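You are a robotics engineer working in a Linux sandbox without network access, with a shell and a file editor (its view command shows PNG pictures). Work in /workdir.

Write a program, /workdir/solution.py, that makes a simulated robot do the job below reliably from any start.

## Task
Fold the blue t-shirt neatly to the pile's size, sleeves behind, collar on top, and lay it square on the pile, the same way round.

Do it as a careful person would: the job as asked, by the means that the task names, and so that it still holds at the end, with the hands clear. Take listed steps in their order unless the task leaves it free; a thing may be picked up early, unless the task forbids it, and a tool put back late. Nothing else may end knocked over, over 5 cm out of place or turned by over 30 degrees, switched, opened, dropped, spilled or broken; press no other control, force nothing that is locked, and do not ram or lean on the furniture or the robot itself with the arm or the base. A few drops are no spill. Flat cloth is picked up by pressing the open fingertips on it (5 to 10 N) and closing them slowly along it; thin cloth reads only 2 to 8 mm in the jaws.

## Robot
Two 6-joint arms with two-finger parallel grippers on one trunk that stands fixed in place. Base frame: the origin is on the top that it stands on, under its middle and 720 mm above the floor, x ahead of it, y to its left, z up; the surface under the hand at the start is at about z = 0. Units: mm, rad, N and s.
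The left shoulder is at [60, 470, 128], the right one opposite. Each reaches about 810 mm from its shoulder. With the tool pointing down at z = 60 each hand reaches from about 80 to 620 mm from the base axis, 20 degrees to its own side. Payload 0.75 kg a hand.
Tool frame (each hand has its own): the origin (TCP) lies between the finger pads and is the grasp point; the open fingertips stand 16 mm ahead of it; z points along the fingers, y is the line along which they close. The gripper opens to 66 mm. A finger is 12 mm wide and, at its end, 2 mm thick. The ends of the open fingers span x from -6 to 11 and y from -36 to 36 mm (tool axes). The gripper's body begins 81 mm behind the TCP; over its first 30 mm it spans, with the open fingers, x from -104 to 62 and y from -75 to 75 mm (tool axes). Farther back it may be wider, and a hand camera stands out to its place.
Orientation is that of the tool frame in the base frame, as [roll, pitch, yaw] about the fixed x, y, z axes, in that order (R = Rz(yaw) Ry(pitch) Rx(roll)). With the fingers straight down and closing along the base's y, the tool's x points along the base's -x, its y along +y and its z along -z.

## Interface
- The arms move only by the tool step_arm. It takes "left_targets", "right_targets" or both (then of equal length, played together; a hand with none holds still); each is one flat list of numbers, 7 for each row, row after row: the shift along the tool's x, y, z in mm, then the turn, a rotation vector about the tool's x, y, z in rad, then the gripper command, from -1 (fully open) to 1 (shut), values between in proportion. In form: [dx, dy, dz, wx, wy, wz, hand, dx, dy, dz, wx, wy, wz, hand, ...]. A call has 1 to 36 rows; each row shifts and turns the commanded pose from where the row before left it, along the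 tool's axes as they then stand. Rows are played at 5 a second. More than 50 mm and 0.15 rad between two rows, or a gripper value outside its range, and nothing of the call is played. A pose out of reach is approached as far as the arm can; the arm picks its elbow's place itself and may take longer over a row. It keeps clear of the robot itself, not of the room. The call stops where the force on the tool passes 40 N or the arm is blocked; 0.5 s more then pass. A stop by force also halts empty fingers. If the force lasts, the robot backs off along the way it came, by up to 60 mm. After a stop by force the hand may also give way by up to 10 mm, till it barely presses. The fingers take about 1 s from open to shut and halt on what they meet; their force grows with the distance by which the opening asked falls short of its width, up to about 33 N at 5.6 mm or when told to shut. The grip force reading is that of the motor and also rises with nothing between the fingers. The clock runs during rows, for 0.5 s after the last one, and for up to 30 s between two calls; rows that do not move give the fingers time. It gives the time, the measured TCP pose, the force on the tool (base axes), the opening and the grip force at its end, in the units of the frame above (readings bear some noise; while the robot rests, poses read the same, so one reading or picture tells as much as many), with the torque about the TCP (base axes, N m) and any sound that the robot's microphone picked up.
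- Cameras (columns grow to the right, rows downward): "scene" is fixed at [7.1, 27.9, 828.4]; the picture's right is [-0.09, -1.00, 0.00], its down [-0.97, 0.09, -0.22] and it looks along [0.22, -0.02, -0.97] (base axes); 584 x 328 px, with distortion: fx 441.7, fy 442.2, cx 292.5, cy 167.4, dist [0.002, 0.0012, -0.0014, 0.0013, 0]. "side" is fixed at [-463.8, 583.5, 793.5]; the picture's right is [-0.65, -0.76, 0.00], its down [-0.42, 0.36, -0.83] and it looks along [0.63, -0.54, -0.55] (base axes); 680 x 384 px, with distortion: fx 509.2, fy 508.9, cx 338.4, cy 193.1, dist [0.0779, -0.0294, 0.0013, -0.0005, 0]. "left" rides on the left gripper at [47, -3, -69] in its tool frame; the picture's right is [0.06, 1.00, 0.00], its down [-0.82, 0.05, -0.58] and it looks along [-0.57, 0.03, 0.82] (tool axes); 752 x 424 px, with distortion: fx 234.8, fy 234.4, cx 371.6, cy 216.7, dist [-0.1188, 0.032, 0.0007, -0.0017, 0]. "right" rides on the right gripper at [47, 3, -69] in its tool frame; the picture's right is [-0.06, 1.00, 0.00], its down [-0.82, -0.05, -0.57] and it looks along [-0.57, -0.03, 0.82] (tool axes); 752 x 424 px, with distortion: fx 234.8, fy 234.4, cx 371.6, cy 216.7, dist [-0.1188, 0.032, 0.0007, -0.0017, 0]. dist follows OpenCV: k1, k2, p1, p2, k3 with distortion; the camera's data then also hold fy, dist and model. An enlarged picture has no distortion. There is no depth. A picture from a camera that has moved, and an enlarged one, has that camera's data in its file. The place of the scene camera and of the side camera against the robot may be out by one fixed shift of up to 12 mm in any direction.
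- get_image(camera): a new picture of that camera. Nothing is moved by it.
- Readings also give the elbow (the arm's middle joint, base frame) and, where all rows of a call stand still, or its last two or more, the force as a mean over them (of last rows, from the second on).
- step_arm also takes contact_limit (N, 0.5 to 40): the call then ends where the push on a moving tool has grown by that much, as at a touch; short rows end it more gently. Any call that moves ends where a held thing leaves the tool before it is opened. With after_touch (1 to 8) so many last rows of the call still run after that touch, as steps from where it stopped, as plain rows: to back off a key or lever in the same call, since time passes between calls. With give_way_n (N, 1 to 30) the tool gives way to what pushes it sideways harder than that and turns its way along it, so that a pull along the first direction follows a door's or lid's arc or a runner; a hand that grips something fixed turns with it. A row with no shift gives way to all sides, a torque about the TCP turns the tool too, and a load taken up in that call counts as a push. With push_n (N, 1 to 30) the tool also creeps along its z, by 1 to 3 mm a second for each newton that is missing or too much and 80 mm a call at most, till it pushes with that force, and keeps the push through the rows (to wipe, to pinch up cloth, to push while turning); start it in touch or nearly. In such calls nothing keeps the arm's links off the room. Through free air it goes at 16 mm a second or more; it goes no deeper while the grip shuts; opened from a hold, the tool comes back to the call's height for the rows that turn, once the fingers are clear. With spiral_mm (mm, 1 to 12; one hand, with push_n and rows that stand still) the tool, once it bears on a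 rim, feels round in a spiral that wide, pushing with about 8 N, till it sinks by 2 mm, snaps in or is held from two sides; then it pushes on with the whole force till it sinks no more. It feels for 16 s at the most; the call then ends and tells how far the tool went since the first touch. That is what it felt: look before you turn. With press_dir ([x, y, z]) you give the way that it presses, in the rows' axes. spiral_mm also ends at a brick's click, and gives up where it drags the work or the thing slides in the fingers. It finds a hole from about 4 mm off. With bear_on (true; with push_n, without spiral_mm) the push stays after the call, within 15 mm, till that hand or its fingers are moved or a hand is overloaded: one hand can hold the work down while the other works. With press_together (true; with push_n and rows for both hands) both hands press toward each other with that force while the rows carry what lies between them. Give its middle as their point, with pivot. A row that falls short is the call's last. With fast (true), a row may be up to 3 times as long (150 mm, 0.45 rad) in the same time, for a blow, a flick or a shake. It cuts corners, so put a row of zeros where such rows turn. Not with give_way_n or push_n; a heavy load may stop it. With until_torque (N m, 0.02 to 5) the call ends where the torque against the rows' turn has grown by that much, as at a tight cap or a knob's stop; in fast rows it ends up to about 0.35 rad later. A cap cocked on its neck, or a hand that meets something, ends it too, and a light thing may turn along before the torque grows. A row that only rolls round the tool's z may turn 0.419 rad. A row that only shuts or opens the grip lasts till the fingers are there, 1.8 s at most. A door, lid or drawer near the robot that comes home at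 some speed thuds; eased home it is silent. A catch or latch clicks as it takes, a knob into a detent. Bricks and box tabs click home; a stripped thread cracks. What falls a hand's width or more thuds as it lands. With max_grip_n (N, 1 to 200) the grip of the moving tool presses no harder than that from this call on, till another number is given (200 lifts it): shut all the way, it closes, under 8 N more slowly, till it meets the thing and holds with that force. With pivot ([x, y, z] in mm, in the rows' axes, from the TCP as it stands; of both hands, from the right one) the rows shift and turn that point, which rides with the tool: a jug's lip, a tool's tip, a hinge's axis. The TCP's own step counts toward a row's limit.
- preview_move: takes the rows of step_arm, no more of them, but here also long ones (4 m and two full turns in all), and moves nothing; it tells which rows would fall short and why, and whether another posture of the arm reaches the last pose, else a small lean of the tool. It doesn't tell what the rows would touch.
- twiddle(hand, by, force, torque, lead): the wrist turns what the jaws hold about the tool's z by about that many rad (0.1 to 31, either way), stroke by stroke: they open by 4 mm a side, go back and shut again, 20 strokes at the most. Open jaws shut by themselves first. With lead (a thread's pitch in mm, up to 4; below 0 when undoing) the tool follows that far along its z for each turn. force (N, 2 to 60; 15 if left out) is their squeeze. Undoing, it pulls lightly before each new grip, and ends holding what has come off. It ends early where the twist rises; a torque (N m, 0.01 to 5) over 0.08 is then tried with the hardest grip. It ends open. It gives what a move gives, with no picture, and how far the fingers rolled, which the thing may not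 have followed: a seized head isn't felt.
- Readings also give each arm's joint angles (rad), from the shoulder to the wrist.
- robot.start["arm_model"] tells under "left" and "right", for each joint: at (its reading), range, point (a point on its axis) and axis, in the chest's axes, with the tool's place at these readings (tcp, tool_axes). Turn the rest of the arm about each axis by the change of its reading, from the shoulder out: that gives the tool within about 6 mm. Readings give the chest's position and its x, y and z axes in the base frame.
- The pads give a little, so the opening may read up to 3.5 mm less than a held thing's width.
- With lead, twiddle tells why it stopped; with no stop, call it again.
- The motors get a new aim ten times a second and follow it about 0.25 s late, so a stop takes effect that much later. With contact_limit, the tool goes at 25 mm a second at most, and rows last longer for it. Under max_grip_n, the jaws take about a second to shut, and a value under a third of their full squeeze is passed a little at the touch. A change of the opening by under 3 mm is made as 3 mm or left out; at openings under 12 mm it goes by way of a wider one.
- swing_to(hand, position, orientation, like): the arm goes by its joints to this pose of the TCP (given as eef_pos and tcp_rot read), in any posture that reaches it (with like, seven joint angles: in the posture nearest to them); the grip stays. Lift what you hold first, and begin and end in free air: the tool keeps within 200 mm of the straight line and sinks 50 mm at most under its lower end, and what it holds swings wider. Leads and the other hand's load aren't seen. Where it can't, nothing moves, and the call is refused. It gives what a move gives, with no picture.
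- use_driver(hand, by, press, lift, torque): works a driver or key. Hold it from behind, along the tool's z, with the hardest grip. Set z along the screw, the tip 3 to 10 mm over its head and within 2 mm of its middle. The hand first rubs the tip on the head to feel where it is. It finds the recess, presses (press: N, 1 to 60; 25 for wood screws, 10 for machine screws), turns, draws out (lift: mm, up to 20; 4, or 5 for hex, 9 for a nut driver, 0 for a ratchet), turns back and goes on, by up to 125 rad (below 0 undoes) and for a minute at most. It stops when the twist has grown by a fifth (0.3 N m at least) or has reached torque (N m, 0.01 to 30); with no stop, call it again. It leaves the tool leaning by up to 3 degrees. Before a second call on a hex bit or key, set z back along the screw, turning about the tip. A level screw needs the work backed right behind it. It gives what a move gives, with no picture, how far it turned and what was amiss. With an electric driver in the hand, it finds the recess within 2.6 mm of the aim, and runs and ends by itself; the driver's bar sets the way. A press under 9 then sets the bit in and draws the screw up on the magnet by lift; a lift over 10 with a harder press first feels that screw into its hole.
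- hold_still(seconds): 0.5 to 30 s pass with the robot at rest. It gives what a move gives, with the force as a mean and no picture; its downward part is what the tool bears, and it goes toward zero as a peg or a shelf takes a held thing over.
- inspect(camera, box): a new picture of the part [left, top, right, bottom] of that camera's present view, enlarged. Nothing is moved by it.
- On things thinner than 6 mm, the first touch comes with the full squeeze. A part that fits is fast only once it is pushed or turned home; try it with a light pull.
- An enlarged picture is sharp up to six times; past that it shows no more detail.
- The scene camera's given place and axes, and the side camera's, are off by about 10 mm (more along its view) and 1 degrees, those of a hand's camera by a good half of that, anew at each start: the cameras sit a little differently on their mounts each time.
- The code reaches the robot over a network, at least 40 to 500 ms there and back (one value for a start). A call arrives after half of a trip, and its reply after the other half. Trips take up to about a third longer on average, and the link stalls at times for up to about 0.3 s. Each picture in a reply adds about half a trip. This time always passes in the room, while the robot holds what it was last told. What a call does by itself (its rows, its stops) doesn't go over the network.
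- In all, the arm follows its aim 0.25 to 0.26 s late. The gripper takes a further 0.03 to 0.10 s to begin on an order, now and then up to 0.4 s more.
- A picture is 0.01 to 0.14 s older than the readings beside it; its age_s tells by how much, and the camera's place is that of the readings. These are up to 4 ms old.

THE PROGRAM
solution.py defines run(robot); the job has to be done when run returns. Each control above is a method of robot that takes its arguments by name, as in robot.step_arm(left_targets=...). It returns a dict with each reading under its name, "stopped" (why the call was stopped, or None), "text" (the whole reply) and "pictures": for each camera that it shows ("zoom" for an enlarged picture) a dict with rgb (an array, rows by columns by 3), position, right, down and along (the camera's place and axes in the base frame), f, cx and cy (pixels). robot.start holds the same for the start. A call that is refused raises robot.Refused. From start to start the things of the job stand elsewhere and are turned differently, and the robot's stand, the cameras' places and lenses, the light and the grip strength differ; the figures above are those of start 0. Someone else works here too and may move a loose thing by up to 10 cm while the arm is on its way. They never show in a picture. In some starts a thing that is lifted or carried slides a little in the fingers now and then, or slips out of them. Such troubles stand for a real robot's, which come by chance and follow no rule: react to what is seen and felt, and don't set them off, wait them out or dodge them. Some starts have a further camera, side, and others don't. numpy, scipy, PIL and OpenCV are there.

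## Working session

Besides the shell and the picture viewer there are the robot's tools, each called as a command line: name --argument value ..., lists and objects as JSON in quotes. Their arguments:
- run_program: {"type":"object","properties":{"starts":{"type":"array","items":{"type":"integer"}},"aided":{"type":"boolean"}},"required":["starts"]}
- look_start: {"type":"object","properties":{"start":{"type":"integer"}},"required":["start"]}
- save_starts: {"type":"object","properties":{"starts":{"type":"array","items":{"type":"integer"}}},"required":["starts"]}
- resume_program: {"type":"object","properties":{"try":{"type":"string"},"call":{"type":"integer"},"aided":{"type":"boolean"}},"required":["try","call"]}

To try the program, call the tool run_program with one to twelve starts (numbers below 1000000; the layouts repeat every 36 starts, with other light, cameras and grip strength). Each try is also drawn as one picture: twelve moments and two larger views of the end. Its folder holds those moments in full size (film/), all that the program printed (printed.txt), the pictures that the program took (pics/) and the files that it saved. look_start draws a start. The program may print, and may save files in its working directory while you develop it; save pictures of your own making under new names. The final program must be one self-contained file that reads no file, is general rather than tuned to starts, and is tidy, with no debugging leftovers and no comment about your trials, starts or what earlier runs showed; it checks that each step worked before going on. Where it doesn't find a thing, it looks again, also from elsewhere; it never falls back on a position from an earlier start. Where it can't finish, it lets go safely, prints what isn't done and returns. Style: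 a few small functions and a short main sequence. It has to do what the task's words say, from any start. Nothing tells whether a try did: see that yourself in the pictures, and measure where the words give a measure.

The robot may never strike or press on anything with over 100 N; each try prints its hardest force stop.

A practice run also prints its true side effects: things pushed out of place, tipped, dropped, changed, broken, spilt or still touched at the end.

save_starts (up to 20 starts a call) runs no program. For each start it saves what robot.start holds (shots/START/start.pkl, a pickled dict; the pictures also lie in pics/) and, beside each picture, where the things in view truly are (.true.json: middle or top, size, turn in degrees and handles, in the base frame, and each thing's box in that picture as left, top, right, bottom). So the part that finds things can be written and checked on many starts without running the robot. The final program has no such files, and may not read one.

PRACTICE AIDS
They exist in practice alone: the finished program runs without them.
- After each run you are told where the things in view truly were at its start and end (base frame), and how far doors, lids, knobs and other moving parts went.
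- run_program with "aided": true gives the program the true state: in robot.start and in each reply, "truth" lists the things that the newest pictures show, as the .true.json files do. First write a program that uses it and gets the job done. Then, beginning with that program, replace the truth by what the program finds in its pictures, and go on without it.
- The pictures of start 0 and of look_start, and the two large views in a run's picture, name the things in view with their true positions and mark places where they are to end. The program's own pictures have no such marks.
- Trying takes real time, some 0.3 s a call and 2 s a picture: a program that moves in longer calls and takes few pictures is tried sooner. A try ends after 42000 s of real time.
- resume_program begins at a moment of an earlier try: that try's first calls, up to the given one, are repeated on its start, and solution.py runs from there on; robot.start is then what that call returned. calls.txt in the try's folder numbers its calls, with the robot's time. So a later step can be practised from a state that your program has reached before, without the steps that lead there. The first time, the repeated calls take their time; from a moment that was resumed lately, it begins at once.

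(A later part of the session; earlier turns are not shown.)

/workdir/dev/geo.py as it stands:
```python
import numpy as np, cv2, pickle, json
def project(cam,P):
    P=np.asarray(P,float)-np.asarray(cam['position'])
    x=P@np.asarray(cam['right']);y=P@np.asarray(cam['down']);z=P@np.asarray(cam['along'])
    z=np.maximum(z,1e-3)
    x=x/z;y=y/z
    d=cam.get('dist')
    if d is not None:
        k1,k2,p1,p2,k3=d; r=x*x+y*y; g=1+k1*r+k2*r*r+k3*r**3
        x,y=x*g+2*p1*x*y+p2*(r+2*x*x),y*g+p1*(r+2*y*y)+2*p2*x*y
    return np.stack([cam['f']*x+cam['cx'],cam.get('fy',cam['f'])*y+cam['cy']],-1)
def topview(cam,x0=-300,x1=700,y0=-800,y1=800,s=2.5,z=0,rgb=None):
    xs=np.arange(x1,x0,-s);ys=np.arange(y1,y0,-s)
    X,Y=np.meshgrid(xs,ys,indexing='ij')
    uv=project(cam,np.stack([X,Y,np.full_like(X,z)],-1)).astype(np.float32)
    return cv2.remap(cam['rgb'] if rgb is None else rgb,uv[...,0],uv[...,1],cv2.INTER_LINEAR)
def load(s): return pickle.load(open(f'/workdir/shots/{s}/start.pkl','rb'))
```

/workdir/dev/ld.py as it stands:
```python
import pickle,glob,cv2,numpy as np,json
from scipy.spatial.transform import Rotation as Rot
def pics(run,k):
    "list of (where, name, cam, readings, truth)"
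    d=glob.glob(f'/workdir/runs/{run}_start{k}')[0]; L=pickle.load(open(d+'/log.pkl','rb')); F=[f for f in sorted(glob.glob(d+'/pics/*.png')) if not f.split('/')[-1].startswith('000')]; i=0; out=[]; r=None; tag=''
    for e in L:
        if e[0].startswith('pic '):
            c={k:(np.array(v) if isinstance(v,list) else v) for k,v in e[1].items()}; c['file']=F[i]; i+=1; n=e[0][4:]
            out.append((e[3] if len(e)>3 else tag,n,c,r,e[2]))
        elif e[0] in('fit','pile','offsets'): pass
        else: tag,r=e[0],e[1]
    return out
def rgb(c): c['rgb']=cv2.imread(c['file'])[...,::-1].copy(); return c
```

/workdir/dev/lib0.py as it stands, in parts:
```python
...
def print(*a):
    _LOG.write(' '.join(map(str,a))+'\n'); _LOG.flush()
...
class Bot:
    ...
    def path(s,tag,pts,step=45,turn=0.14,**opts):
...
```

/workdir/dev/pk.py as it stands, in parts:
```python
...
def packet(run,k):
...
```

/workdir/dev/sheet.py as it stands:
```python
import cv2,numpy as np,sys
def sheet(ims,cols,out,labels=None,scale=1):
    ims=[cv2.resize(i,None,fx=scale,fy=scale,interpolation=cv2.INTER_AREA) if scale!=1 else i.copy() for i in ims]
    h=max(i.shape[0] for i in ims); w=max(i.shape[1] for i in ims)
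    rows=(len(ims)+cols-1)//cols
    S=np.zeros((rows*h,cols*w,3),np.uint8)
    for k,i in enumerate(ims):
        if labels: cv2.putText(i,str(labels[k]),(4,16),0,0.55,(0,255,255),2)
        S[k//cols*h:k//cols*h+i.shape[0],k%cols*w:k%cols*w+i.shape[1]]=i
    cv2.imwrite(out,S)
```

```bash
cd /workdir/dev; python3 pk.py 039 040 2>&1 | cut -c1-170
```

```text
039 255 A strip [168, 167, 179] widths [170 185 194 200 186 183] extent [106  95] 201 ends [115 111] 226
039 257 B strip [183, 174, 181] widths [183 191 208 224 224 208] extent [106 119] 225 ends [113 113] 226
039 258 A strip [183, 183, 181] widths [175 184 190 201 203 204] extent [ 96 108] 204 ends [113 110] 223
039 259 A strip [181, 185, 192] widths [171 187 197 200 199 194] extent [ 89 111] 200 ends [125  96] 221
039 266 A strip [177, 175, 177] widths [171 180 185 187 185 182] extent [103  87] 190 ends [113 108] 221
039 268 A strip [186, 180, 192] widths [183 191 198 204 204 199] extent [109  99] 208 ends [121 103] 224
039 272 B strip [161, 175, 187] widths [172 185 194 201 197 187] extent [ 99 103] 202 ends [140  94] 234
039 275 A strip [177, 177, 180] widths [186 187 192 196 194 181] extent [105  96] 201 ends [111 117] 228
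039 279 B strip [171, 180, 190] widths [188 189 197 203 204 203] extent [108  96] 204 ends [118 114] 232
039 280 B strip [184, 163, 175] widths [181 193 204 211 215 210] extent [ 92 123] 215 ends [111 105] 216
039 281 B strip [183, 185, 187] widths [185 182 190 193 189 187] extent [109  88] 197 ends [121 103] 224
039 282 B strip [171, 185, 185] widths [163 183 192 205 208 200] extent [ 87 121] 208 ends [111 112] 223
040 292 B strip [176, 179, 186] widths [185 185 190 193 191 187] extent [ 95 103] 198 ends [110 114] 224
040 293 B strip [184, 184, 175] widths [183 187 192 201 203 200] extent [109  94] 203 ends [116 108] 224
040 294 A strip [160, 126, 146] widths [143 169 188 193 197 199] extent [107  92] 199 ends [108 114] 222
040 306 B strip [159, 183, 175] widths [186 185 194 203 207 206] extent [105 103] 208 ends [108 117] 225
040 308 B strip [176, 170, 193] widths [182 190 207 219 212 190] extent [101 119] 220 ends [133  96] 229
040 309 A strip [180, 183, 192] widths [168 184 189 191 189 188] extent [103  88] 191 ends [109 105] 214
040 315 B strip [188, 200, 194] widths [198 202 211 216 209 208] extent [115 105] 220 ends [121 111] 232
040 316 B strip [176, 175, 177] widths [180 185 198 213 214 201] extent [101 113] 214 ends [118 100] 218
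040 317 B strip [174, 176, 193] widths [181 178 191 207 209 206] extent [106 108] 214 ends [114 107] 221
040 318 B strip [192, 211, 193] widths [186 202 209 212 212 210] extent [110 113] 223 ends [109 118] 227
040 319 B strip [179, 180, 181] widths [179 185 190 204 195 186] extent [ 95 109] 204 ends [114 107] 221
040 321 B strip [185, 183, 189] widths [182 180 187 198 199 197] extent [104  96] 200 ends [112 110] 222
```

```bash
cd /workdir/dev; cat > all.py <<'EOF'
from off import *
import re,pk,os
rows=[]
cache=pickle.load(open('/tmp/all.pkl','rb')) if os.path.exists('/tmp/all.pkl') else {}
for run in sys.argv[1:]:
    for d in sorted(glob.glob(f'/workdir/runs/{run}_*'),key=lambda d:int(d.split('start')[-1])):
        k=d.split('start')[-1]
        if (run,k) not in cache:
            T=open(d+'/log.txt').read(); m=[np.array(eval(x)) for x in re.findall(r'TRUTH (?:lay|strip) (\[\[.*?\]\])',T)]
            r=pk.packet(run,k)
            if not r or len(m)<6: continue
            E,ends,F=r; b=int(F.v[0]<0); m=np.array([x[[1,0,2,3,4] if b else [0,1,3,2,4]] for x in m])
            e=[float(x) for x in re.findall(r'\(?(-?[\d.]+)\)?[,}]',re.search(r'errors (.*)',T).group(1))]
            w=[float(x) for x in re.findall(r'WIDTH ([\d.]+)',T)]
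            cache[run,k]=dict(b=b,m=m,e=e,w=w,E=E,ends=ends)
        c=cache[run,k]; rows.append((run,k,c))
pickle.dump(cache,open('/tmp/all.pkl','wb'))
if __name__=='__main__':
  print('run  k  L  err(r,l) | st2 farcuff farhem | end farcuff heldcuff neck farhem heldhem | strip c m h | packet maxw ext')
  for b in (0,1):
    for run,k,c in sorted(rows,key=lambda r:r[2]['e'][0]):
        if c['b']!=b: continue
        m=c['m']; w=c['w']
        print('AB'[b],run,k.rjust(3),'L%2d'%(int(k)%36),'%4d %4d'%tuple(c['e'][:2]),'| %4d %4d'%(m[2,2,0],m[2,0,0]),'| %4d %4d %4d %4d %4d'%(m[5,2,0],m[5,3,0],m[5,4,0],m[5,0,0],m[5,1,0]),'| %3d %3d %3d'%(w[1],w[4],w[3]),'| %3d %3d'%(c['E'].sum(1).max(),c['E'].max(0).sum()))
EOF
python3 all.py 034 035 036 039 040
```

```text
run  k  L  err(r,l) | st2 farcuff farhem | end farcuff heldcuff neck farhem heldhem | strip c m h | packet maxw ext
A 034 123 L15  -20    9 |   68   -3 |   76  -54   -3   11   59 | 175 175 177 | 186 195
A 040 294 L 6  -18  -20 |   46  -53 |   67  -59   -5  -41   35 | 160 126 146 | 199 199
A 035 252 L 0   -7  -14 |   69  -35 |   73  -47    2  -31   35 | 180 177 184 | 199 207
A 036 224 L 8   -7   -7 |   64  -34 |   69  -47    0  -23   46 | 180 169 172 |  47  47
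A 039 268 L16   -7   -5 |   58  -26 |   57  -28    1  -24   64 | 186 180 192 | 204 208
A 034 178 L34   -5  -12 |   62  -42 |   61  -27   -8  -27   55 | 185 179 191 | 195 196
A 039 255 L 3   -5   -5 |   78  -28 |   90  -50    0  -22   46 | 168 167 179 | 200 201
A 034 111 L 3    2    6 |   84  -11 |   83  -13    2   -1   77 | 180 180 191 | 191 192
A 035 159 L15    2    1 |   66   -9 |   67   -3   11   -1   97 | 189 186 181 | 206 211
A 036 222 L 6    3   -6 |   60  -44 |   68  -29    3  -29   40 | 181 173 183 | 167 173
A 040 309 L21    3   -5 |   80  -22 |   85  -26   17  -20   51 | 180 183 192 | 191 191
A 039 259 L 7    4    1 |   59  -31 |   65  -37   17  -16   68 | 181 185 192 | 200 200
A 034 216 L 0    5    5 |   72  -12 |   72    4   13   -3   66 | 186 190 181 | 205 216
A 034 129 L21    6   -2 |   75  -26 |   77    0   16  -21   60 | 186 192 191 | 201 201
A 035 214 L34    6   -6 |   60  -32 |   60  -44    7  -24   45 | 185 178 187 | 204 205
A 035 168 L24    7   -4 |   64  -26 |   65  -45   17  -24   43 | 183 174 185 | 192 192
A 039 275 L23    8    1 |   71  -35 |   79  -25    8  -31   45 | 177 177 180 | 196 201
A 034 132 L24    9   -7 |   69  -29 |   76  -32   17  -26   38 | 181 171 178 | 197 197
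A 039 266 L14    9   -9 |   70  -45 |   77  -18   15  -39   52 | 177 175 177 | 187 190
A 034 127 L19   10   -2 |   63  -37 |   64  -11   10  -30   40 | 190 183 182 | 206 206
A 036 230 L14   10    9 |   68  -20 |   72  -37   19  -18   83 | 185 181 195 | 203 203
A 039 258 L 6   10   -2 |   72  -29 |   76    4   19  -25   77 | 183 183 181 | 204 204
A 035 147 L 3   11   -1 |   75  -14 |   78  -19   19  -15   97 | 189 185 190 | 203 208
A 036 238 L22   11    4 |   82  -21 |   89    3    7  -15   70 | 188 178 176 | 208 210
A 036 251 L35   11   -6 |   73  -23 |   75  -20   21  -23   55 | 188 181 180 | 200 200
A 036 223 L 7   13   -8 |   67  -22 |   76  -42   29  -15   51 | 184 167 178 | 184 184
B 039 257 L 5  -20   -3 |   33  -49 |   37  -62   -1  -34   42 | 183 174 181 | 224 225
B 039 279 L27  -20   -7 |   28  -57 |   32  -65  -11  -52   67 | 171 180 190 | 204 204
B 040 293 L 5  -20  -20 |   25  -48 |   35  -62    3  -32   23 | 184 184 175 | 203 203
B 040 317 L29  -20    5 |   -9  -64 |   -6  -50  -23  -44   46 | 174 176 193 | 209 214
B 034 137 L29  -12   15 |   49  -44 |   55  -48  -20  -25   46 | 174 179 185 | 193 194
B 035 177 L33  -12    5 |   43  -27 |   44  -56   12  -20   46 | 181 174 180 | 205 206
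B 035 185 L 5  -12  -18 |   49  -66 |   52  -21  -13  -52   19 | 175 171 186 | 203 206
B 040 316 L28  -12   12 |   42  -33 |   48  -57   -8  -20   37 | 176 175 177 | 214 214
B 034 141 L33  -11  -16 |   58  -51 |   68  -60    0  -52   22 | 150 162 182 | 193 193
B 034 154 L10  -10   -2 |   61  -45 |   63  -49   -7  -28   35 | 158 162 173 | 203 204
B 036 221 L 5  -10  -20 |   55  -74 |   57  -35   -9  -59   14 | 174 168 172 | 201 201
B 035 153 L 9   -8  -13 |   64  -58 |   75  -48   -5  -44   33 | 159 176 184 | 186 188
B 036 249 L33   -8  -14 |   51  -48 |   54  -59    4  -40   29 | 181 173 183 | 207 207
B 034 149 L 5   -7  -14 |   49  -71 |   57  -36   -1  -63   28 | 176 170 190 | 207 208
B 040 292 L 4   -7  -15 |   50  -66 |   62  -40    4  -60   26 | 176 179 186 | 193 198
B 035 173 L29   -6    7 |   46  -39 |   53  -45   -8  -22   77 | 186 182 197 | 195 195
B 040 308 L20   -6   -1 |   47  -59 |   54  -34    0  -59   28 | 176 170 193 | 219 220
B 039 272 L20   -5   -2 |   56  -59 |   60  -20   -7  -55   19 | 161 175 187 | 201 202
B 039 282 L30   -5   20 |   63  -13 |   68  -41   -7   10   69 | 171 185 185 | 208 208
B 035 126 L18   -3  -20 |   51  -65 |   62  -37   15  -51   28 | 174 172 177 | 191 196
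B 035 134 L26    0    0 |   52  -52 |   54  -47   13  -33   37 | 184 167 178 | 201 205
B 039 281 L29    1  -20 |   50  -72 |   57  -33    7  -68   11 | 183 185 187 | 193 197
B 040 306 L18    1  -13 |   70  -59 |   77  -23   -7  -30   48 | 159 183 175 | 207 208
B 036 236 L20    2  -20 |   47  -97 |   56  -46   17  -88    4 | 184 169 189 | 192 195
B 039 280 L28    3    2 |   61  -41 |   66  -43    7  -22   41 | 184 163 175 | 215 215
B 040 319 L31    3   11 |   63  -44 |   69  -32    8  -20   55 | 179 180 181 | 204 204
B 040 321 L33    4    4 |   63  -42 |   64  -39   19  -30   61 | 185 183 189 | 199 200
B 034 140 L32    5   -4 |   67  -58 |   77  -40   26  -48   47 | 178 166 186 | 215 215
B 036 243 L27    5   -2 |   63  -31 |   67  -23   13  -14   60 | 189 185 188 | 221 223
B 035 176 L32    7    6 |   61  -45 |   62  -14   23  -36   44 | 187 178 179 | 209 210
B 036 246 L30    9   20 |   63   -6 |   68  -13   15    2   72 | 188 198 190 | 228 228
B 040 315 L27   12   14 |   65  -21 |   69  -10   11  -11   68 | 188 200 194 | 216 220
B 036 227 L11   17   -2 |   63  -46 |   64  -21   24  -46   39 | 193 193 192 | 204 204
B 040 318 L30   20    9 |   67  -35 |   73   -6   26  -30   76 | 192 211 193 | 212 223
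```

```bash
cd /workdir/dev; cat endv.py; echo; cat stv.py; echo; cat off.py | head -60; cat tb.py; python3 endv.py 040
```

```text
from off import *
run=sys.argv[1]; ims=[];lab=[]
for d in sorted(glob.glob(f'/workdir/runs/{run}_*'),key=lambda d:int(d.split('start')[-1])):
    k=d.split('start')[-1]
    if len(sys.argv)>2 and k not in sys.argv[2].split(','): continue
    P=pics(run,k); L=pickle.load(open(d+'/log.pkl','rb')); S=Still(); O=[e[1] for e in L if e[0]=='offsets']
    if O: S.offsets=O[-1]
    Q=[p for p in P if '_finish' in p[0] and p[1] in HANDS]
    if not Q: continue
    for p in P[2:16]:
        if p[1]==Q[0][1]: S.view(p,blue,0)
    F=pile_of(P[::-1]) or Frame(*[e[1:] for e in L if e[0]=='pile'][-1]); V=S.view(Q[0],blue,55); im=rect(V.camera,F,55,160,.8)
    cv2.rectangle(im,(200-118,200-143),(200+118,200+143),(0,0,255),1); ims.append(im); lab.append(k)
sheet(ims,4,'/workdir/view/a.png',lab,1)

from off import *
# stv.py run stage [starts]: rectified scene views after a stage
run,stage=sys.argv[1:3]; ims=[];lab=[]
for d in sorted(glob.glob(f'/workdir/runs/{run}_*'),key=lambda d:int(d.split('start')[-1])):
    k=d.split('start')[-1]
    if len(sys.argv)>3 and k not in sys.argv[3].split(','): continue
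    P=[p for p in pics(run,k) if p[1]=='scene' and '_tell' in p[0] and 'fold_sides' not in p[0]]; p=P[int(stage)]; t=[t for t in p[4] if 'blue' in t['name']][0]
    hem=np.mean(t['own_corners'][:2],0)[:2]; neck=np.array(t['neck'][:2]); F=Frame(t['centre'][:2],heading(neck-hem))
    im=rect(rgb(p[2]),F,8,270 if stage<'2' else 240,1.35 if stage<'2' else .8); ims.append(im if stage<'2' else im[:,150:-150]); lab.append(k)
sheet(ims,4 if stage<'2' else 6,'/workdir/view/a.png',lab,1 if stage<'2' else .88)

"offline helpers: a stand-in for Arms that serves saved pictures"
import json,pickle,glob,time,sys
exec(open('/workdir/dev/core.py').read())
from ld import pics,rgb
from geo import load
from sheet import sheet
np.set_printoptions(suppress=True,precision=1,linewidth=200)
class Still(Arms):
    "serves saved pictures: s.view(p,colour,z)"
    def __init__(s): s.robot=s; s.offsets={h:np.zeros(8) for h in HANDS}; s.mounts={h:[] for h in HANDS}
    def get_image(s,camera): return {'pictures':{camera:s.cam}}
    def view(s,p,colour,z): s.cam=rgb(p[2]); s.readings=p[3]; return View(s,p[1],colour,z)
def things(k): return json.load(open(f'/workdir/shots/{k}/pics/000_scene.true.json'))['things']
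def true_heap(k):
    t=[t for t in things(k) if 'blue' in t['name']][0]; A,B=np.array(t['own_corners'][2:])[:,:2]; return Frame(A,heading(B-A)+np.pi/2)
def true_pile(k):
    T=sorted([t for t in things(k%36) if 'folded' in t['name']],key=lambda t:-t['centre'][2])
    if T and T[0]['centre'][2]>25: return Frame(T[0]['centre'][:2],np.radians(T[0]['yaw']+90))
def pile_of(P):
    for p in P:
        T=sorted([t for t in p[4] or [] if 'folded' in t['name']],key=lambda t:-t['centre'][2])
        if T and T[0]['centre'][2]>25: return Frame(T[0]['centre'][:2],np.radians(T[0]['yaw']+90))
def rect(c,F,z,half=150,cell=1):
    xy=F.at(square(half,cell)*(1,-1)); px=project(c,np.concatenate([xy,np.full_like(xy[...,:1],z)],-1)).astype(np.float32)
    return cv2.remap(c['rgb'][...,::-1],px,None,cv2.INTER_LINEAR)
from off import *
from pk import packet
import re
# last stage: what was gripped vs. how the packet came out (F = far side, -u; N = near side, +u)
def table(runs):
 R=[]
 for run in runs:
  for d in sorted(glob.glob(f'/workdir/runs/{run}_*'),key=lambda d:int(d.split('start')[-1])):
    k=d.split('start')[-1]; L=pickle.load(open(d+'/log.pkl','rb')); T=open(d+'/log.txt').read()
    def tr(tag):
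        m=re.findall(r'TRUTH %s (\[\[.*?\]\]) top ([\d.]+) corners (.*)'%tag,T); return (np.array(eval(m[0][0])),np.array(eval(m[0][2]))) if m else None
    if not(tr('fold') and tr('end')): continue
    P=Frame(*[e[1:] for e in L if e[0]=='pile'][-1]); hs=near_and_far(P)[::-1]; O=[e[1] for e in L if e[0]=='offsets'][-1]
    I=[i for i,e in enumerate(L) if e[0].endswith('press_and_shut') and 'lay_on_pile' in e[0]]; M=[e for e in L[I[-1]:] if e[0].endswith('lay_on_pile')]
    H=eval(re.findall(r'HOLDS (.*)',T)[0].replace('np.float64','').replace('array','np.array')); H={h:(np.ravel(x[0])[0],0) for h,x in H.items()}; w=[int(float(x)) for x in re.findall(r'WIDTH ([\d.]+)',T)]
    f,e=tr('fold'),tr('end'); E,ends,_=packet(run,k); r=L[I[-1]][1]
    def pose(r,h): return displaced(h,(np.array(r[h+'_eef_pos']),Rotation.from_euler('xyz',r[h+'_tcp_rot'])),O[h])
    def tips(r): return np.array([pose(r,h)[0]+pose(r,h)[1].apply((0,0,10)) for h in hs])
    t0=tips(r); t1=tips(M[-5][1]); c=e[1]; lo=c[c[:,1]<0]; hi=c[c[:,1]>0]; cf=f[1]; hem=np.sort(cf[cf[:,1]<0][:,0])
    row=dict(run=run,k=k,A=int(P.v[0]>0),n=len(I),wF=r[hs[0]+'_gripper_width'],wN=r[hs[1]+'_gripper_width'],w2F=M[-1][1][hs[0]+'_gripper_width'],w2N=M[-1][1][hs[1]+'_gripper_width'],uF=H[hs[0]][0],uN=H[hs[1]][0],zF=t0[0,2],zN=t0[1,2],
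      span=np.linalg.norm(t0[0]-t0[1]),stretch=np.linalg.norm(t1[0]-t1[1])-np.linalg.norm(t0[0]-t0[1]),top=w[1],mid=w[4],hemF=f[0][0,0],hemN=f[0][1,0],cuffF=f[0][2,0],cuffN=f[0][3,0],neck=f[0][4,0],
      foldF=-lo[:,0].min(),foldN=lo[:,0].max(),w0=E.sum(1)[0],ws=E.sum(1)[3],open=100*[x for p in L if p[0].startswith('pic') and p[2] for x in p[2] if 'blue' in x['name']][-1]['lies_open'],dhF=f[0][0,0]-e[0][0,0],dhN=e[0][1,0]-f[0][1,0],dneck=e[0][4,0]-f[0][4,0],ztop=float(re.findall(r'TRUTH end .*? top ([\d.]+)',T)[0]))
    R.append(row)
 return R
if __name__=='__main__':
    R=table(sys.argv[1:]); pickle.dump(R,open('/tmp/tb.pkl','wb')); K=list(R[0]); print(' '.join(k[:5].rjust(5) for k in K))
    for r in sorted(R,key=lambda r:r['open']): print(' '.join(('%5.1f'%r[k] if k[:2] in('wF','wN','w2') else '%5d'%float(r[k])) for k in K))
```

View /workdir/view/a.png

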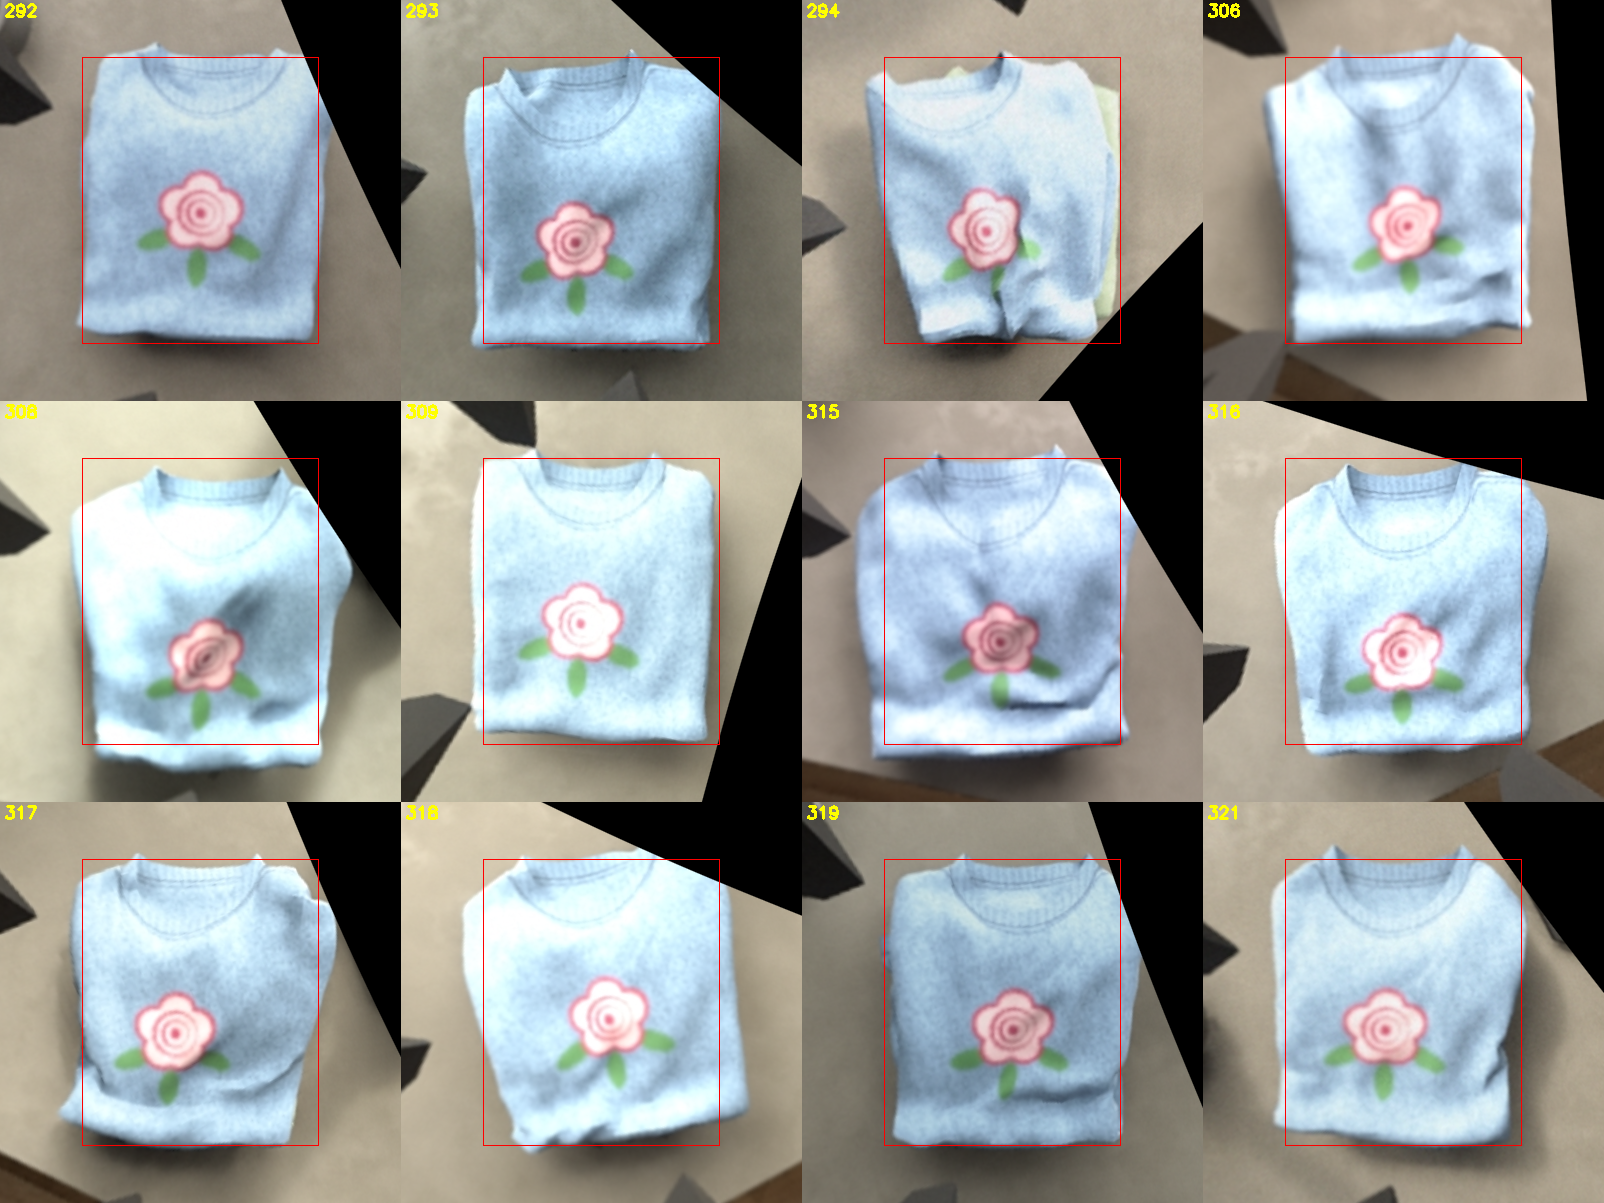

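```bash
cd /workdir/dev; cat > av.py <<'EOF'
import pickle,numpy as np,sys
np.set_printoptions(suppress=True,linewidth=200,precision=0)
C=pickle.load(open('/tmp/all.pkl','rb'))
print('        far hem | held hem | far cuff | held cuff | neck')
for st in range(6):
    for name,sel in (('A     ',lambda r,c:not c['b']),('B<=039',lambda r,c:c['b'] and r<'040'),('B 040 ',lambda r,c:c['b'] and r=='040'),('B>040 ',lambda r,c:c['b'] and r>'040')):
        M=np.array([c['m'][st] for (r,k),c in C.items() if sel(r,c)])
        if len(M): print(st,name,' | '.join('%4d %4d %3d (%2d %2d %2d)'%(*np.median(M[:,i],0),*M[:,i].std(0)) for i in range(5)))
EOF
python3 av.py
```

```text
        far hem | held hem | far cuff | held cuff | neck
0 A       133  431 113 (22  6  4) |  146  433 308 ( 6  5  6) |  116  108  23 (12  8  3) |  153   90 212 ( 7  4  6) |  128    9 264 ( 6  4  4)
0 B<=039  138  423 122 (18  7  6) |  159  415 299 ( 9  8  8) |  112  105  32 (22 10  5) |  162   79 222 ( 9  8  8) |  126    6 273 ( 7  3  6)
0 B 040   126  415 121 (17  6  4) |  153  418 304 ( 7  5  7) |   98  103  34 (24 10  9) |  157   83 223 ( 8  5  7) |  126    1 270 ( 5  4  8)
1 A        26  426  44 (13  5  3) |   40  432 241 ( 6  4  7) |   75  106   1 ( 9  6  2) |   48   87 154 ( 6  4  5) |   20    9 208 ( 8  5  4)
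1 B<=039   24  419  55 (11  7  9) |   42  420 224 ( 7  6  7) |   60  104   1 (10  9  0) |   57   77 162 ( 9  8  9) |   23    5 212 ( 8  3  6)
1 B 040    12  411  44 (13  5  4) |   41  424 228 ( 8  4  7) |   63   93   1 (25 10  0) |   52   81 161 ( 5  5  7) |   26    0 208 ( 5  3  8)
2 A       -27  429   2 (11  5  0) |  -90  432 128 ( 6  4  7) |   68  104   4 ( 8  7  2) |  -84   87  39 ( 4  5  7) | -115   10  97 ( 6  6  5)
2 B<=039  -50  424   2 (19  6  0) |  -88  422 114 ( 7  5  8) |   53  106   4 ( 9  9  1) |  -77   78  49 ( 9  7  9) | -104    3 100 ( 7  3  6)
2 B 040   -46  417   2 (14  5  0) |  -91  426 123 ( 8  5  7) |   56   94   4 (23  9  1) |  -77   85  51 ( 5  5  7) | -110    2  98 ( 7  3  9)
3 A       -27  429   2 (11  6  0) |   26  431  37 ( 9  4  6) |   68  104   3 ( 8  7  2) |  -43   86  12 (20  6  3) |  -14    7  17 ( 9  5  6)
3 B<=039  -48  425   2 (19  5  0) |   22  422  22 (17  5  8) |   53  106   2 ( 9  8  1) |  -53   79  14 (15  8  3) |  -24    4  27 (11  3  5)
3 B 040   -44  420   2 (14  5  0) |   32  426  28 (12  4  6) |   56   95   2 (23  9  1) |  -49   90  12 (19  5  3) |  -27    1  27 (12  4  6)
4 A       -23  428   2 (11  5  0) |   54  431   1 (15  5  2) |   74  103   1 ( 8  8  1) |  -26   85  14 (18  6  3) |   11    7   2 ( 9  5  0)
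4 B<=039  -42  426   2 (21  6  0) |   38  423   2 (18  5  0) |   58  106   1 (10  8  0) |  -41   77  15 (15  9  4) |    4    6   3 (12  2  3)
4 B 040   -31  423   2 (15  7  0) |   49  426   2 (16  3  0) |   63   96   1 (23  9  0) |  -36   86  12 (17  5  4) |    4    4   2 (13  4  2)
5 A       -23  427   2 (11  6  0) |   53  430   2 (17  5  2) |   74  103   1 ( 8  8  1) |  -27   85  14 (18  6  3) |   10    8   2 ( 9  5  0)
5 B<=039  -42  426   2 (21  6  0) |   38  422   2 (19  5  1) |   58  108   1 (10  9  0) |  -42   79  15 (14  9  4) |    2    7   2 (12  4  0)
5 B 040   -30  423   2 (15  7  0) |   47  425   2 (17  3  0) |   63   97   1 (23 10  0) |  -36   87  12 (17  6  4) |    3    4   2 (13  5  0)
```

```bash
cd /workdir/dev; python3 - <<'EOF'
import pickle
L=pickle.load(open('../runs/040_start318/log.pkl','rb'))
P=[p for p in L if p[0].startswith('pic') and p[2]]
for t in P[-1][2]: print(t)
for t in P[0][2]: print(t)
EOF
cat ../runs/040_start318/printed.txt | head; python3 tb.py 034 035 036 039 040 | cut -c1-200
```

```text
{'name': 'blue t-shirt', 'centre': [229.0, 251.0, 57.0], 'corners': [[353.0, 305.0, 62.0], [147.0, 376.0, 53.0], [101.0, 181.0, 40.0], [296.0, 139.0, 63.0]], 'top_z': 78.0, 'own_corners': [[135.0, 220.0, 49.0], [194.0, 301.0, 49.0], [171.0, 292.0, 48.0], [171.0, 280.0, 52.0]], 'lies_open': 0.31, 'neck': [113.0, 294.0, 43.0]}
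{'name': 'folded t-shirt', 'centre': [220.0, 252.0, 31.0], 'size': [189.0, 229.0, 21.0], 'yaw': 63.0, 'tilt': 0, 'foot_top_z': [21.0, 42.0]}
{'name': 'folded t-shirt', 'centre': [211.0, 248.0, 10.0], 'size': [189.0, 229.0, 21.0], 'yaw': 61.0, 'tilt': 0, 'foot_top_z': [-2.0, 22.0]}
{'name': 'blue t-shirt', 'centre': [230.0, -38.0, 25.0], 'corners': [[307.0, -132.0, 9.0], [237.0, 72.0, 18.0], [133.0, 54.0, 5.0], [232.0, -184.0, 10.0]], 'top_z': 73.0, 'own_corners': [[263.0, -61.0, 2.0], [236.0, -4.0, 39.0], [237.0, 72.0, 18.0], [253.0, -152.0, 1.0]], 'lies_open': 0.23, 'neck': [129.0, 45.0, 5.0]}
{'name': 'folded t-shirt', 'centre': [220.0, 252.0, 31.0], 'size': [189.0, 229.0, 21.0], 'yaw': 63.0, 'tilt': 0, 'foot_top_z': [21.0, 42.0]}
{'name': 'folded t-shirt', 'centre': [211.0, 248.0, 10.0], 'size': [189.0, 229.0, 21.0], 'yaw': 61.0, 'tilt': 0, 'foot_top_z': [-2.0, 22.0]}
  run     k     A     n    wF    wN   w2F   w2N    uF    uN    zF    zN  span stret   top   mid  hemF  hemN cuffF cuffN  neck foldF foldN    w0    ws  open   dhF   dhN dneck  ztop
   36   222     1     1   6.6   7.5   5.7   7.0   -38    35    15    12    70     9   181   173   -24    46   -29    68     2    70    76   153   165    26    28   -43   -35    88
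   40   294     1     1   5.8   5.8   5.5   5.2   -44    43    18    10    84    11   160   126   -28    48   -55    72    -3    67    64   143   193    26    38   -10   -55    87
   34   123     1     1   6.6   6.3   6.6   6.3   -41    39    15    19    77     7   175   175     0    47   -46    84    10    81    69   105   181    27    14    -8     7    83
   34   137     0     1   5.5   6.0   5.3   5.8   -43    42    14    14    82     4   174   179   -32    39   -52    50    20   101    67   169   193    27    -5   -27   -22    89
   36   223     1     1   5.4   6.9   5.1   6.2   -37    39    10    14    74     5   184   167    -7    59   -57    62     8    71    87   158   183    27    19   -33    -1    84
   35   153     0     1   8.0   8.0   6.8   6.1   -43    40    14    12    81     9   159   176   -39    37   -83    41    -3    82    87   168   186    28    -6   -13     3    80
   36   236     0     1   5.6   5.9   5.0   5.6   -40    40    11     9    76     9   184   169   -23    69   -50    54    -3    86    91   168   189    28    11   -39   -13    83
   39   266     1     1   5.9   6.6   5.6   6.4   -43    43    12    11    83     9   177   175   -33    59   -29    67     0    81    81   171   187    28    13   -28   -33    87
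   34   111     1     1   7.0   6.2   6.5   6.0   -42    43    11    11    82     6   180   180   -15    64   -24    71    -8    85    85   167   191    28    23    -4    16    84
   34   132     1     1   8.0   7.0   6.2   6.8   -39    40    14    10    76     8   181   171   -22    42   -45    63     0    85    77   169   194    28     7     2     9    82
   34   141     0     1   6.4   7.3   5.1   6.8   -38    38    13    10    73     7   150   162   -41    33   -80    50    -8    88    70   161   192    28    -5     1    14    80
   34   154     0     1   5.8   5.5   5.2   5.5   -38    39    12    10    74     8   158   162   -34    30   -67    45     1    67    78   162   202    28    11    -5     1    82
   35   177     0     1   6.1   5.4   5.8   5.4   -41    40    12    11    77     7   181   174   -45    21   -53    47   -23    75    81   173   202    28     1    15    -7    87
   36   224     1     1   5.9   5.9   5.3   5.6   -40    40    12    11    77     7   180   169   -13    56   -44    72     1    89    77     0     0    28    10    -9    13    80
   39   259     1     1   6.5   6.1   5.8   5.8   -44    47    12    15    87     7   181   185   -23    61   -47    55     6    75    92   171   200    28     3   -12    -1    85
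   39   282     0     1   6.0   6.2   5.5   6.0   -48    46    10    16    91     8   171   185   -45    14   -60    47    10    76    85   163   205    28   -16    19    16    83
   40   309     1     1   7.2   6.8   6.1   6.1   -46    44    13    13    87     3   180   183   -17    53   -34    78     7    94    87   168   191    28     5    -3    -8    79
   40   317     0     2   6.4   6.1   5.5   5.8   -44    43    12    12    84     6   174   176   -36    54     4    47    17   106    71   181   207    28    -5   -28   -16    80
   40   319     0     1   6.0   5.6   5.2   5.6   -45    45    13    12    86     6   179   180   -37    38   -61    39    -3    87    87   179   204    28    18     2    26    79
   40   321     0     1   6.1   6.5   5.4   5.8   -46    43    12    11    86     3   185   183   -53    38   -55    49    -9    94    89   182   198    28   -11    -6    10    81
   34   140     0     1   5.9   5.9   5.9   5.9   -41    38    12     6    76     8   178   166   -49    46   -67    51   -12    75    96   172   215    30   -14    13    -9    78
   34   149     0     1   4.8   7.0   4.8   5.9   -41    40    14     9    78     5   176   170   -49    42   -62    32     1   110    80   187   204    30    24   -12    -4    85
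   34   178     1     1   6.1   6.5   6.1   5.8   -44    39    16    10    80     2   185   179   -25    57   -26    62    -7    87    91   175   195    30    17   -42    13    79
   34   216     1     1   6.7   6.1   6.5   5.9   -50    51    16     9    97     8   186   190   -17    52   -10    58    -1   100    79   163   203    30    15   -17    10    80
   35   134     0     1   6.4   7.1   6.0   5.8   -40    38    10     7    75     8   184   167   -41    28   -58    43   -17    89    85   180   198    30    -7    13    13    84
   35   168     1     1   6.9   5.9   6.4   5.7   -40    39    14    10    77     9   183   174   -22    44   -53    57     6    88    81   179   192    30    11     6    -8    81
   35   252     1     1   7.2   7.4   6.4   6.6   -43    44    15    10    84     2   180   177   -20    45   -49    72    -3    96    83   178   199    30     8    -3    14    81
   36   221     0     1   5.3   6.7   5.0   6.2   -40    40    14     7    77     3   174   168   -34    39   -72    20    -4    91    78   179   201    30     5     4    10    83
   36   251     1     1   6.2   6.8   5.9   5.9   -43    45    10    11    85     8   188   181   -20    58   -36    60     1    88    91   179   200    30    11     7   -11    78
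   39   255     1     2   6.9   6.0   6.3   5.7   -43    42    12    14    82     5   168   167   -28    40   -60    80   -10    86    74   170   200    30    26   -11     5    83
   39   258     1     1   6.9   6.7   6.4   5.7   -45    45    13    12    87    10   183   183   -28    74    -8    65     5    82    95   175   201    30    18   -23   -17    81
   39   272     0     1   5.5   5.9   5.2   5.5   -44    45    12     8    85    11   161   175   -14    61   -54    26    13    85    79   172   201    30     6     3     0    82
   39   275     1     2   7.8   5.9   7.0   5.9   -44    44    14    11    85     8   177   177   -34    42   -39    66    -8    79    95   186   196    30    24   -23   -29    85
   39   281     0     1   6.2   6.0   6.0   5.8   -48    47    13    13    91     7   183   185   -27    51   -53    39     5    97    77   185   193    30   -10    -8    -9    84
   40   292     0     1   6.9   5.5   6.4   5.3   -44    44    14     9    86     7   176   179   -41    46   -62    40     1    95    83   185   193    30     1     7    19    80
   40   293     0     1   7.2   6.3   6.3   6.3   -47    44    14    10    88     3   184   184   -40    15   -52    45   -20    96    87   183   201    30    19     8     0    80
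   40   316     0     1   6.4   6.4   5.5   5.9   -43    43    11     9    83    11   176   175   -25    31   -46    57     7    82    89   180   213    30     0   -10    -2    77
   34   127     1     1   6.8   6.5   6.1   6.3   -45    43    13     8    85     4   190   183   -37    33   -27    49    -7    95    83   184   206    31   -11    16     7    80
   34   129     1     1   6.6   6.9   5.5   6.6   -51    50    13    10    98     4   186   192   -24    58   -13    65     1    92    88   184   199    31    11   -22    -2    79
   35   126     0     1   5.3   7.0   5.0   6.2   -42    40    11    10    79     1   174   172   -58    21   -67    34   -13   103    79   186   188    31    -8    11    -7    81
   35   159     1     1   5.9   6.2   5.5   5.9   -48    47    13     8    92     7   189   186    -8    90   -12    58     1    86    85   185   206    31    29   -27    16    83
   35   173     0     1   5.4   5.8   5.1   5.4   -45    44    12    14    85     6   186   182   -68    31   -53    45     6   109    71   183   194    31     7   -11   -10    82
   35   176     0     1   6.3   6.3   5.9   5.9   -46    40    12    11    83     6   187   178   -38    42   -54    23   -15    95    88   181   209    31    11   -26     9    82
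   35   185     0     1   5.9   6.1   5.3   5.5   -40    40    13    10    77     7   175   171   -38    33   -64    11     3   100    81   183   203    31    44     5    -8    81
   36   230     1     1   6.5   6.5   6.1   6.1   -43    42    12    10    82     9   185   181   -25    75   -50    58     4    93    95   182   201    31    30   -20    -8    80
   36   238     1     1   7.5   6.4   6.0   5.8   -40    43    11     8    80    13   188   178   -18    67    -8    78    -6    79    89   173   206    31    22    17     0    82
   36   249     0     1   5.4   5.6   4.4   5.3   -40    39    12    10    76     4   181   173   -45    25   -64    49   -13    90    89   183   203    31   -17    13    20    82
   39   268     1     1   5.9   6.5   5.7   6.2   -45    46    14    13    88     5   186   180   -24    64   -30    54    -3    89    87   183   204    31    27   -24     7    78
   39   279     0     1   6.2   5.9   5.9   5.9   -46    45    14    11    89     7   171   180   -72    46   -48    49    -9    96    94   188   203    31   -32   -21    -1    79
   39   280     0     1   6.8   6.5   6.1   6.1   -44    43    13     8    84     9   184   163   -35    28   -57    51     2    72    89   181   211    31    13    16    23    77
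   40   306     0     2   5.8   5.8   5.6   5.4   -53    47    14    12    97     4   159   183   -57    21   -79    22     7    89    93   186   203    31    10    25    -5    81
   40   308     0     1   6.5   6.6   5.8   6.3   -43    44    11     8    84    13   176   170   -23    64   -44    45    12    79    91   182   219    31     2   -17     6    80
   40   318     0     1   5.4   5.1   5.1   4.8   -43    45     9    14    85     8   192   211   -58    49   -43    36     7    66   108   186   212    31     9   -17   -18    78
   35   147     1     1   7.0   6.6   5.8   6.0   -45    48    11     9    90     3   189   185   -20    92   -35    64     2    94    92   190   201    32    17   -22    22    79
   35   214     1     1   5.0   5.4   5.0   4.7   -43    38    13    12    78     4   185   178   -22    47   -50    55    -1    89    92   181   203    32    42   -12     9    81
   36   227     0     1   6.4   5.8   6.0   5.5   -52    52    13    13   102     5   193   193   -42    43   -49    37    -4    99    95   183   203    32     1     2    -6    79
   36   246     0     1   6.6   7.3   5.9   6.6   -53    52    10    16   102     7   188   198   -51    19   -49    32     4    88    96   188   228    32    -1    33    24    80
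   39   257     0     1   5.8   6.6   5.4   6.2   -44    44    13     9    85     6   183   174   -44    31   -52    46   -19   100    81   183   224    32    -6    38    13    81
   36   243     0     2   4.7   6.1   4.3   5.4   -56    48    10    11   101     1   189   185   -67     6   -69    21   -13   119    82   200   221    34    25    23     4    84
   40   315     0     2   4.3   6.2   4.1   5.7   -57    47    12     9   100     8   188   200   -49    30   -50    29     8   103    93   198   216    34    80   -12    -6    76
```

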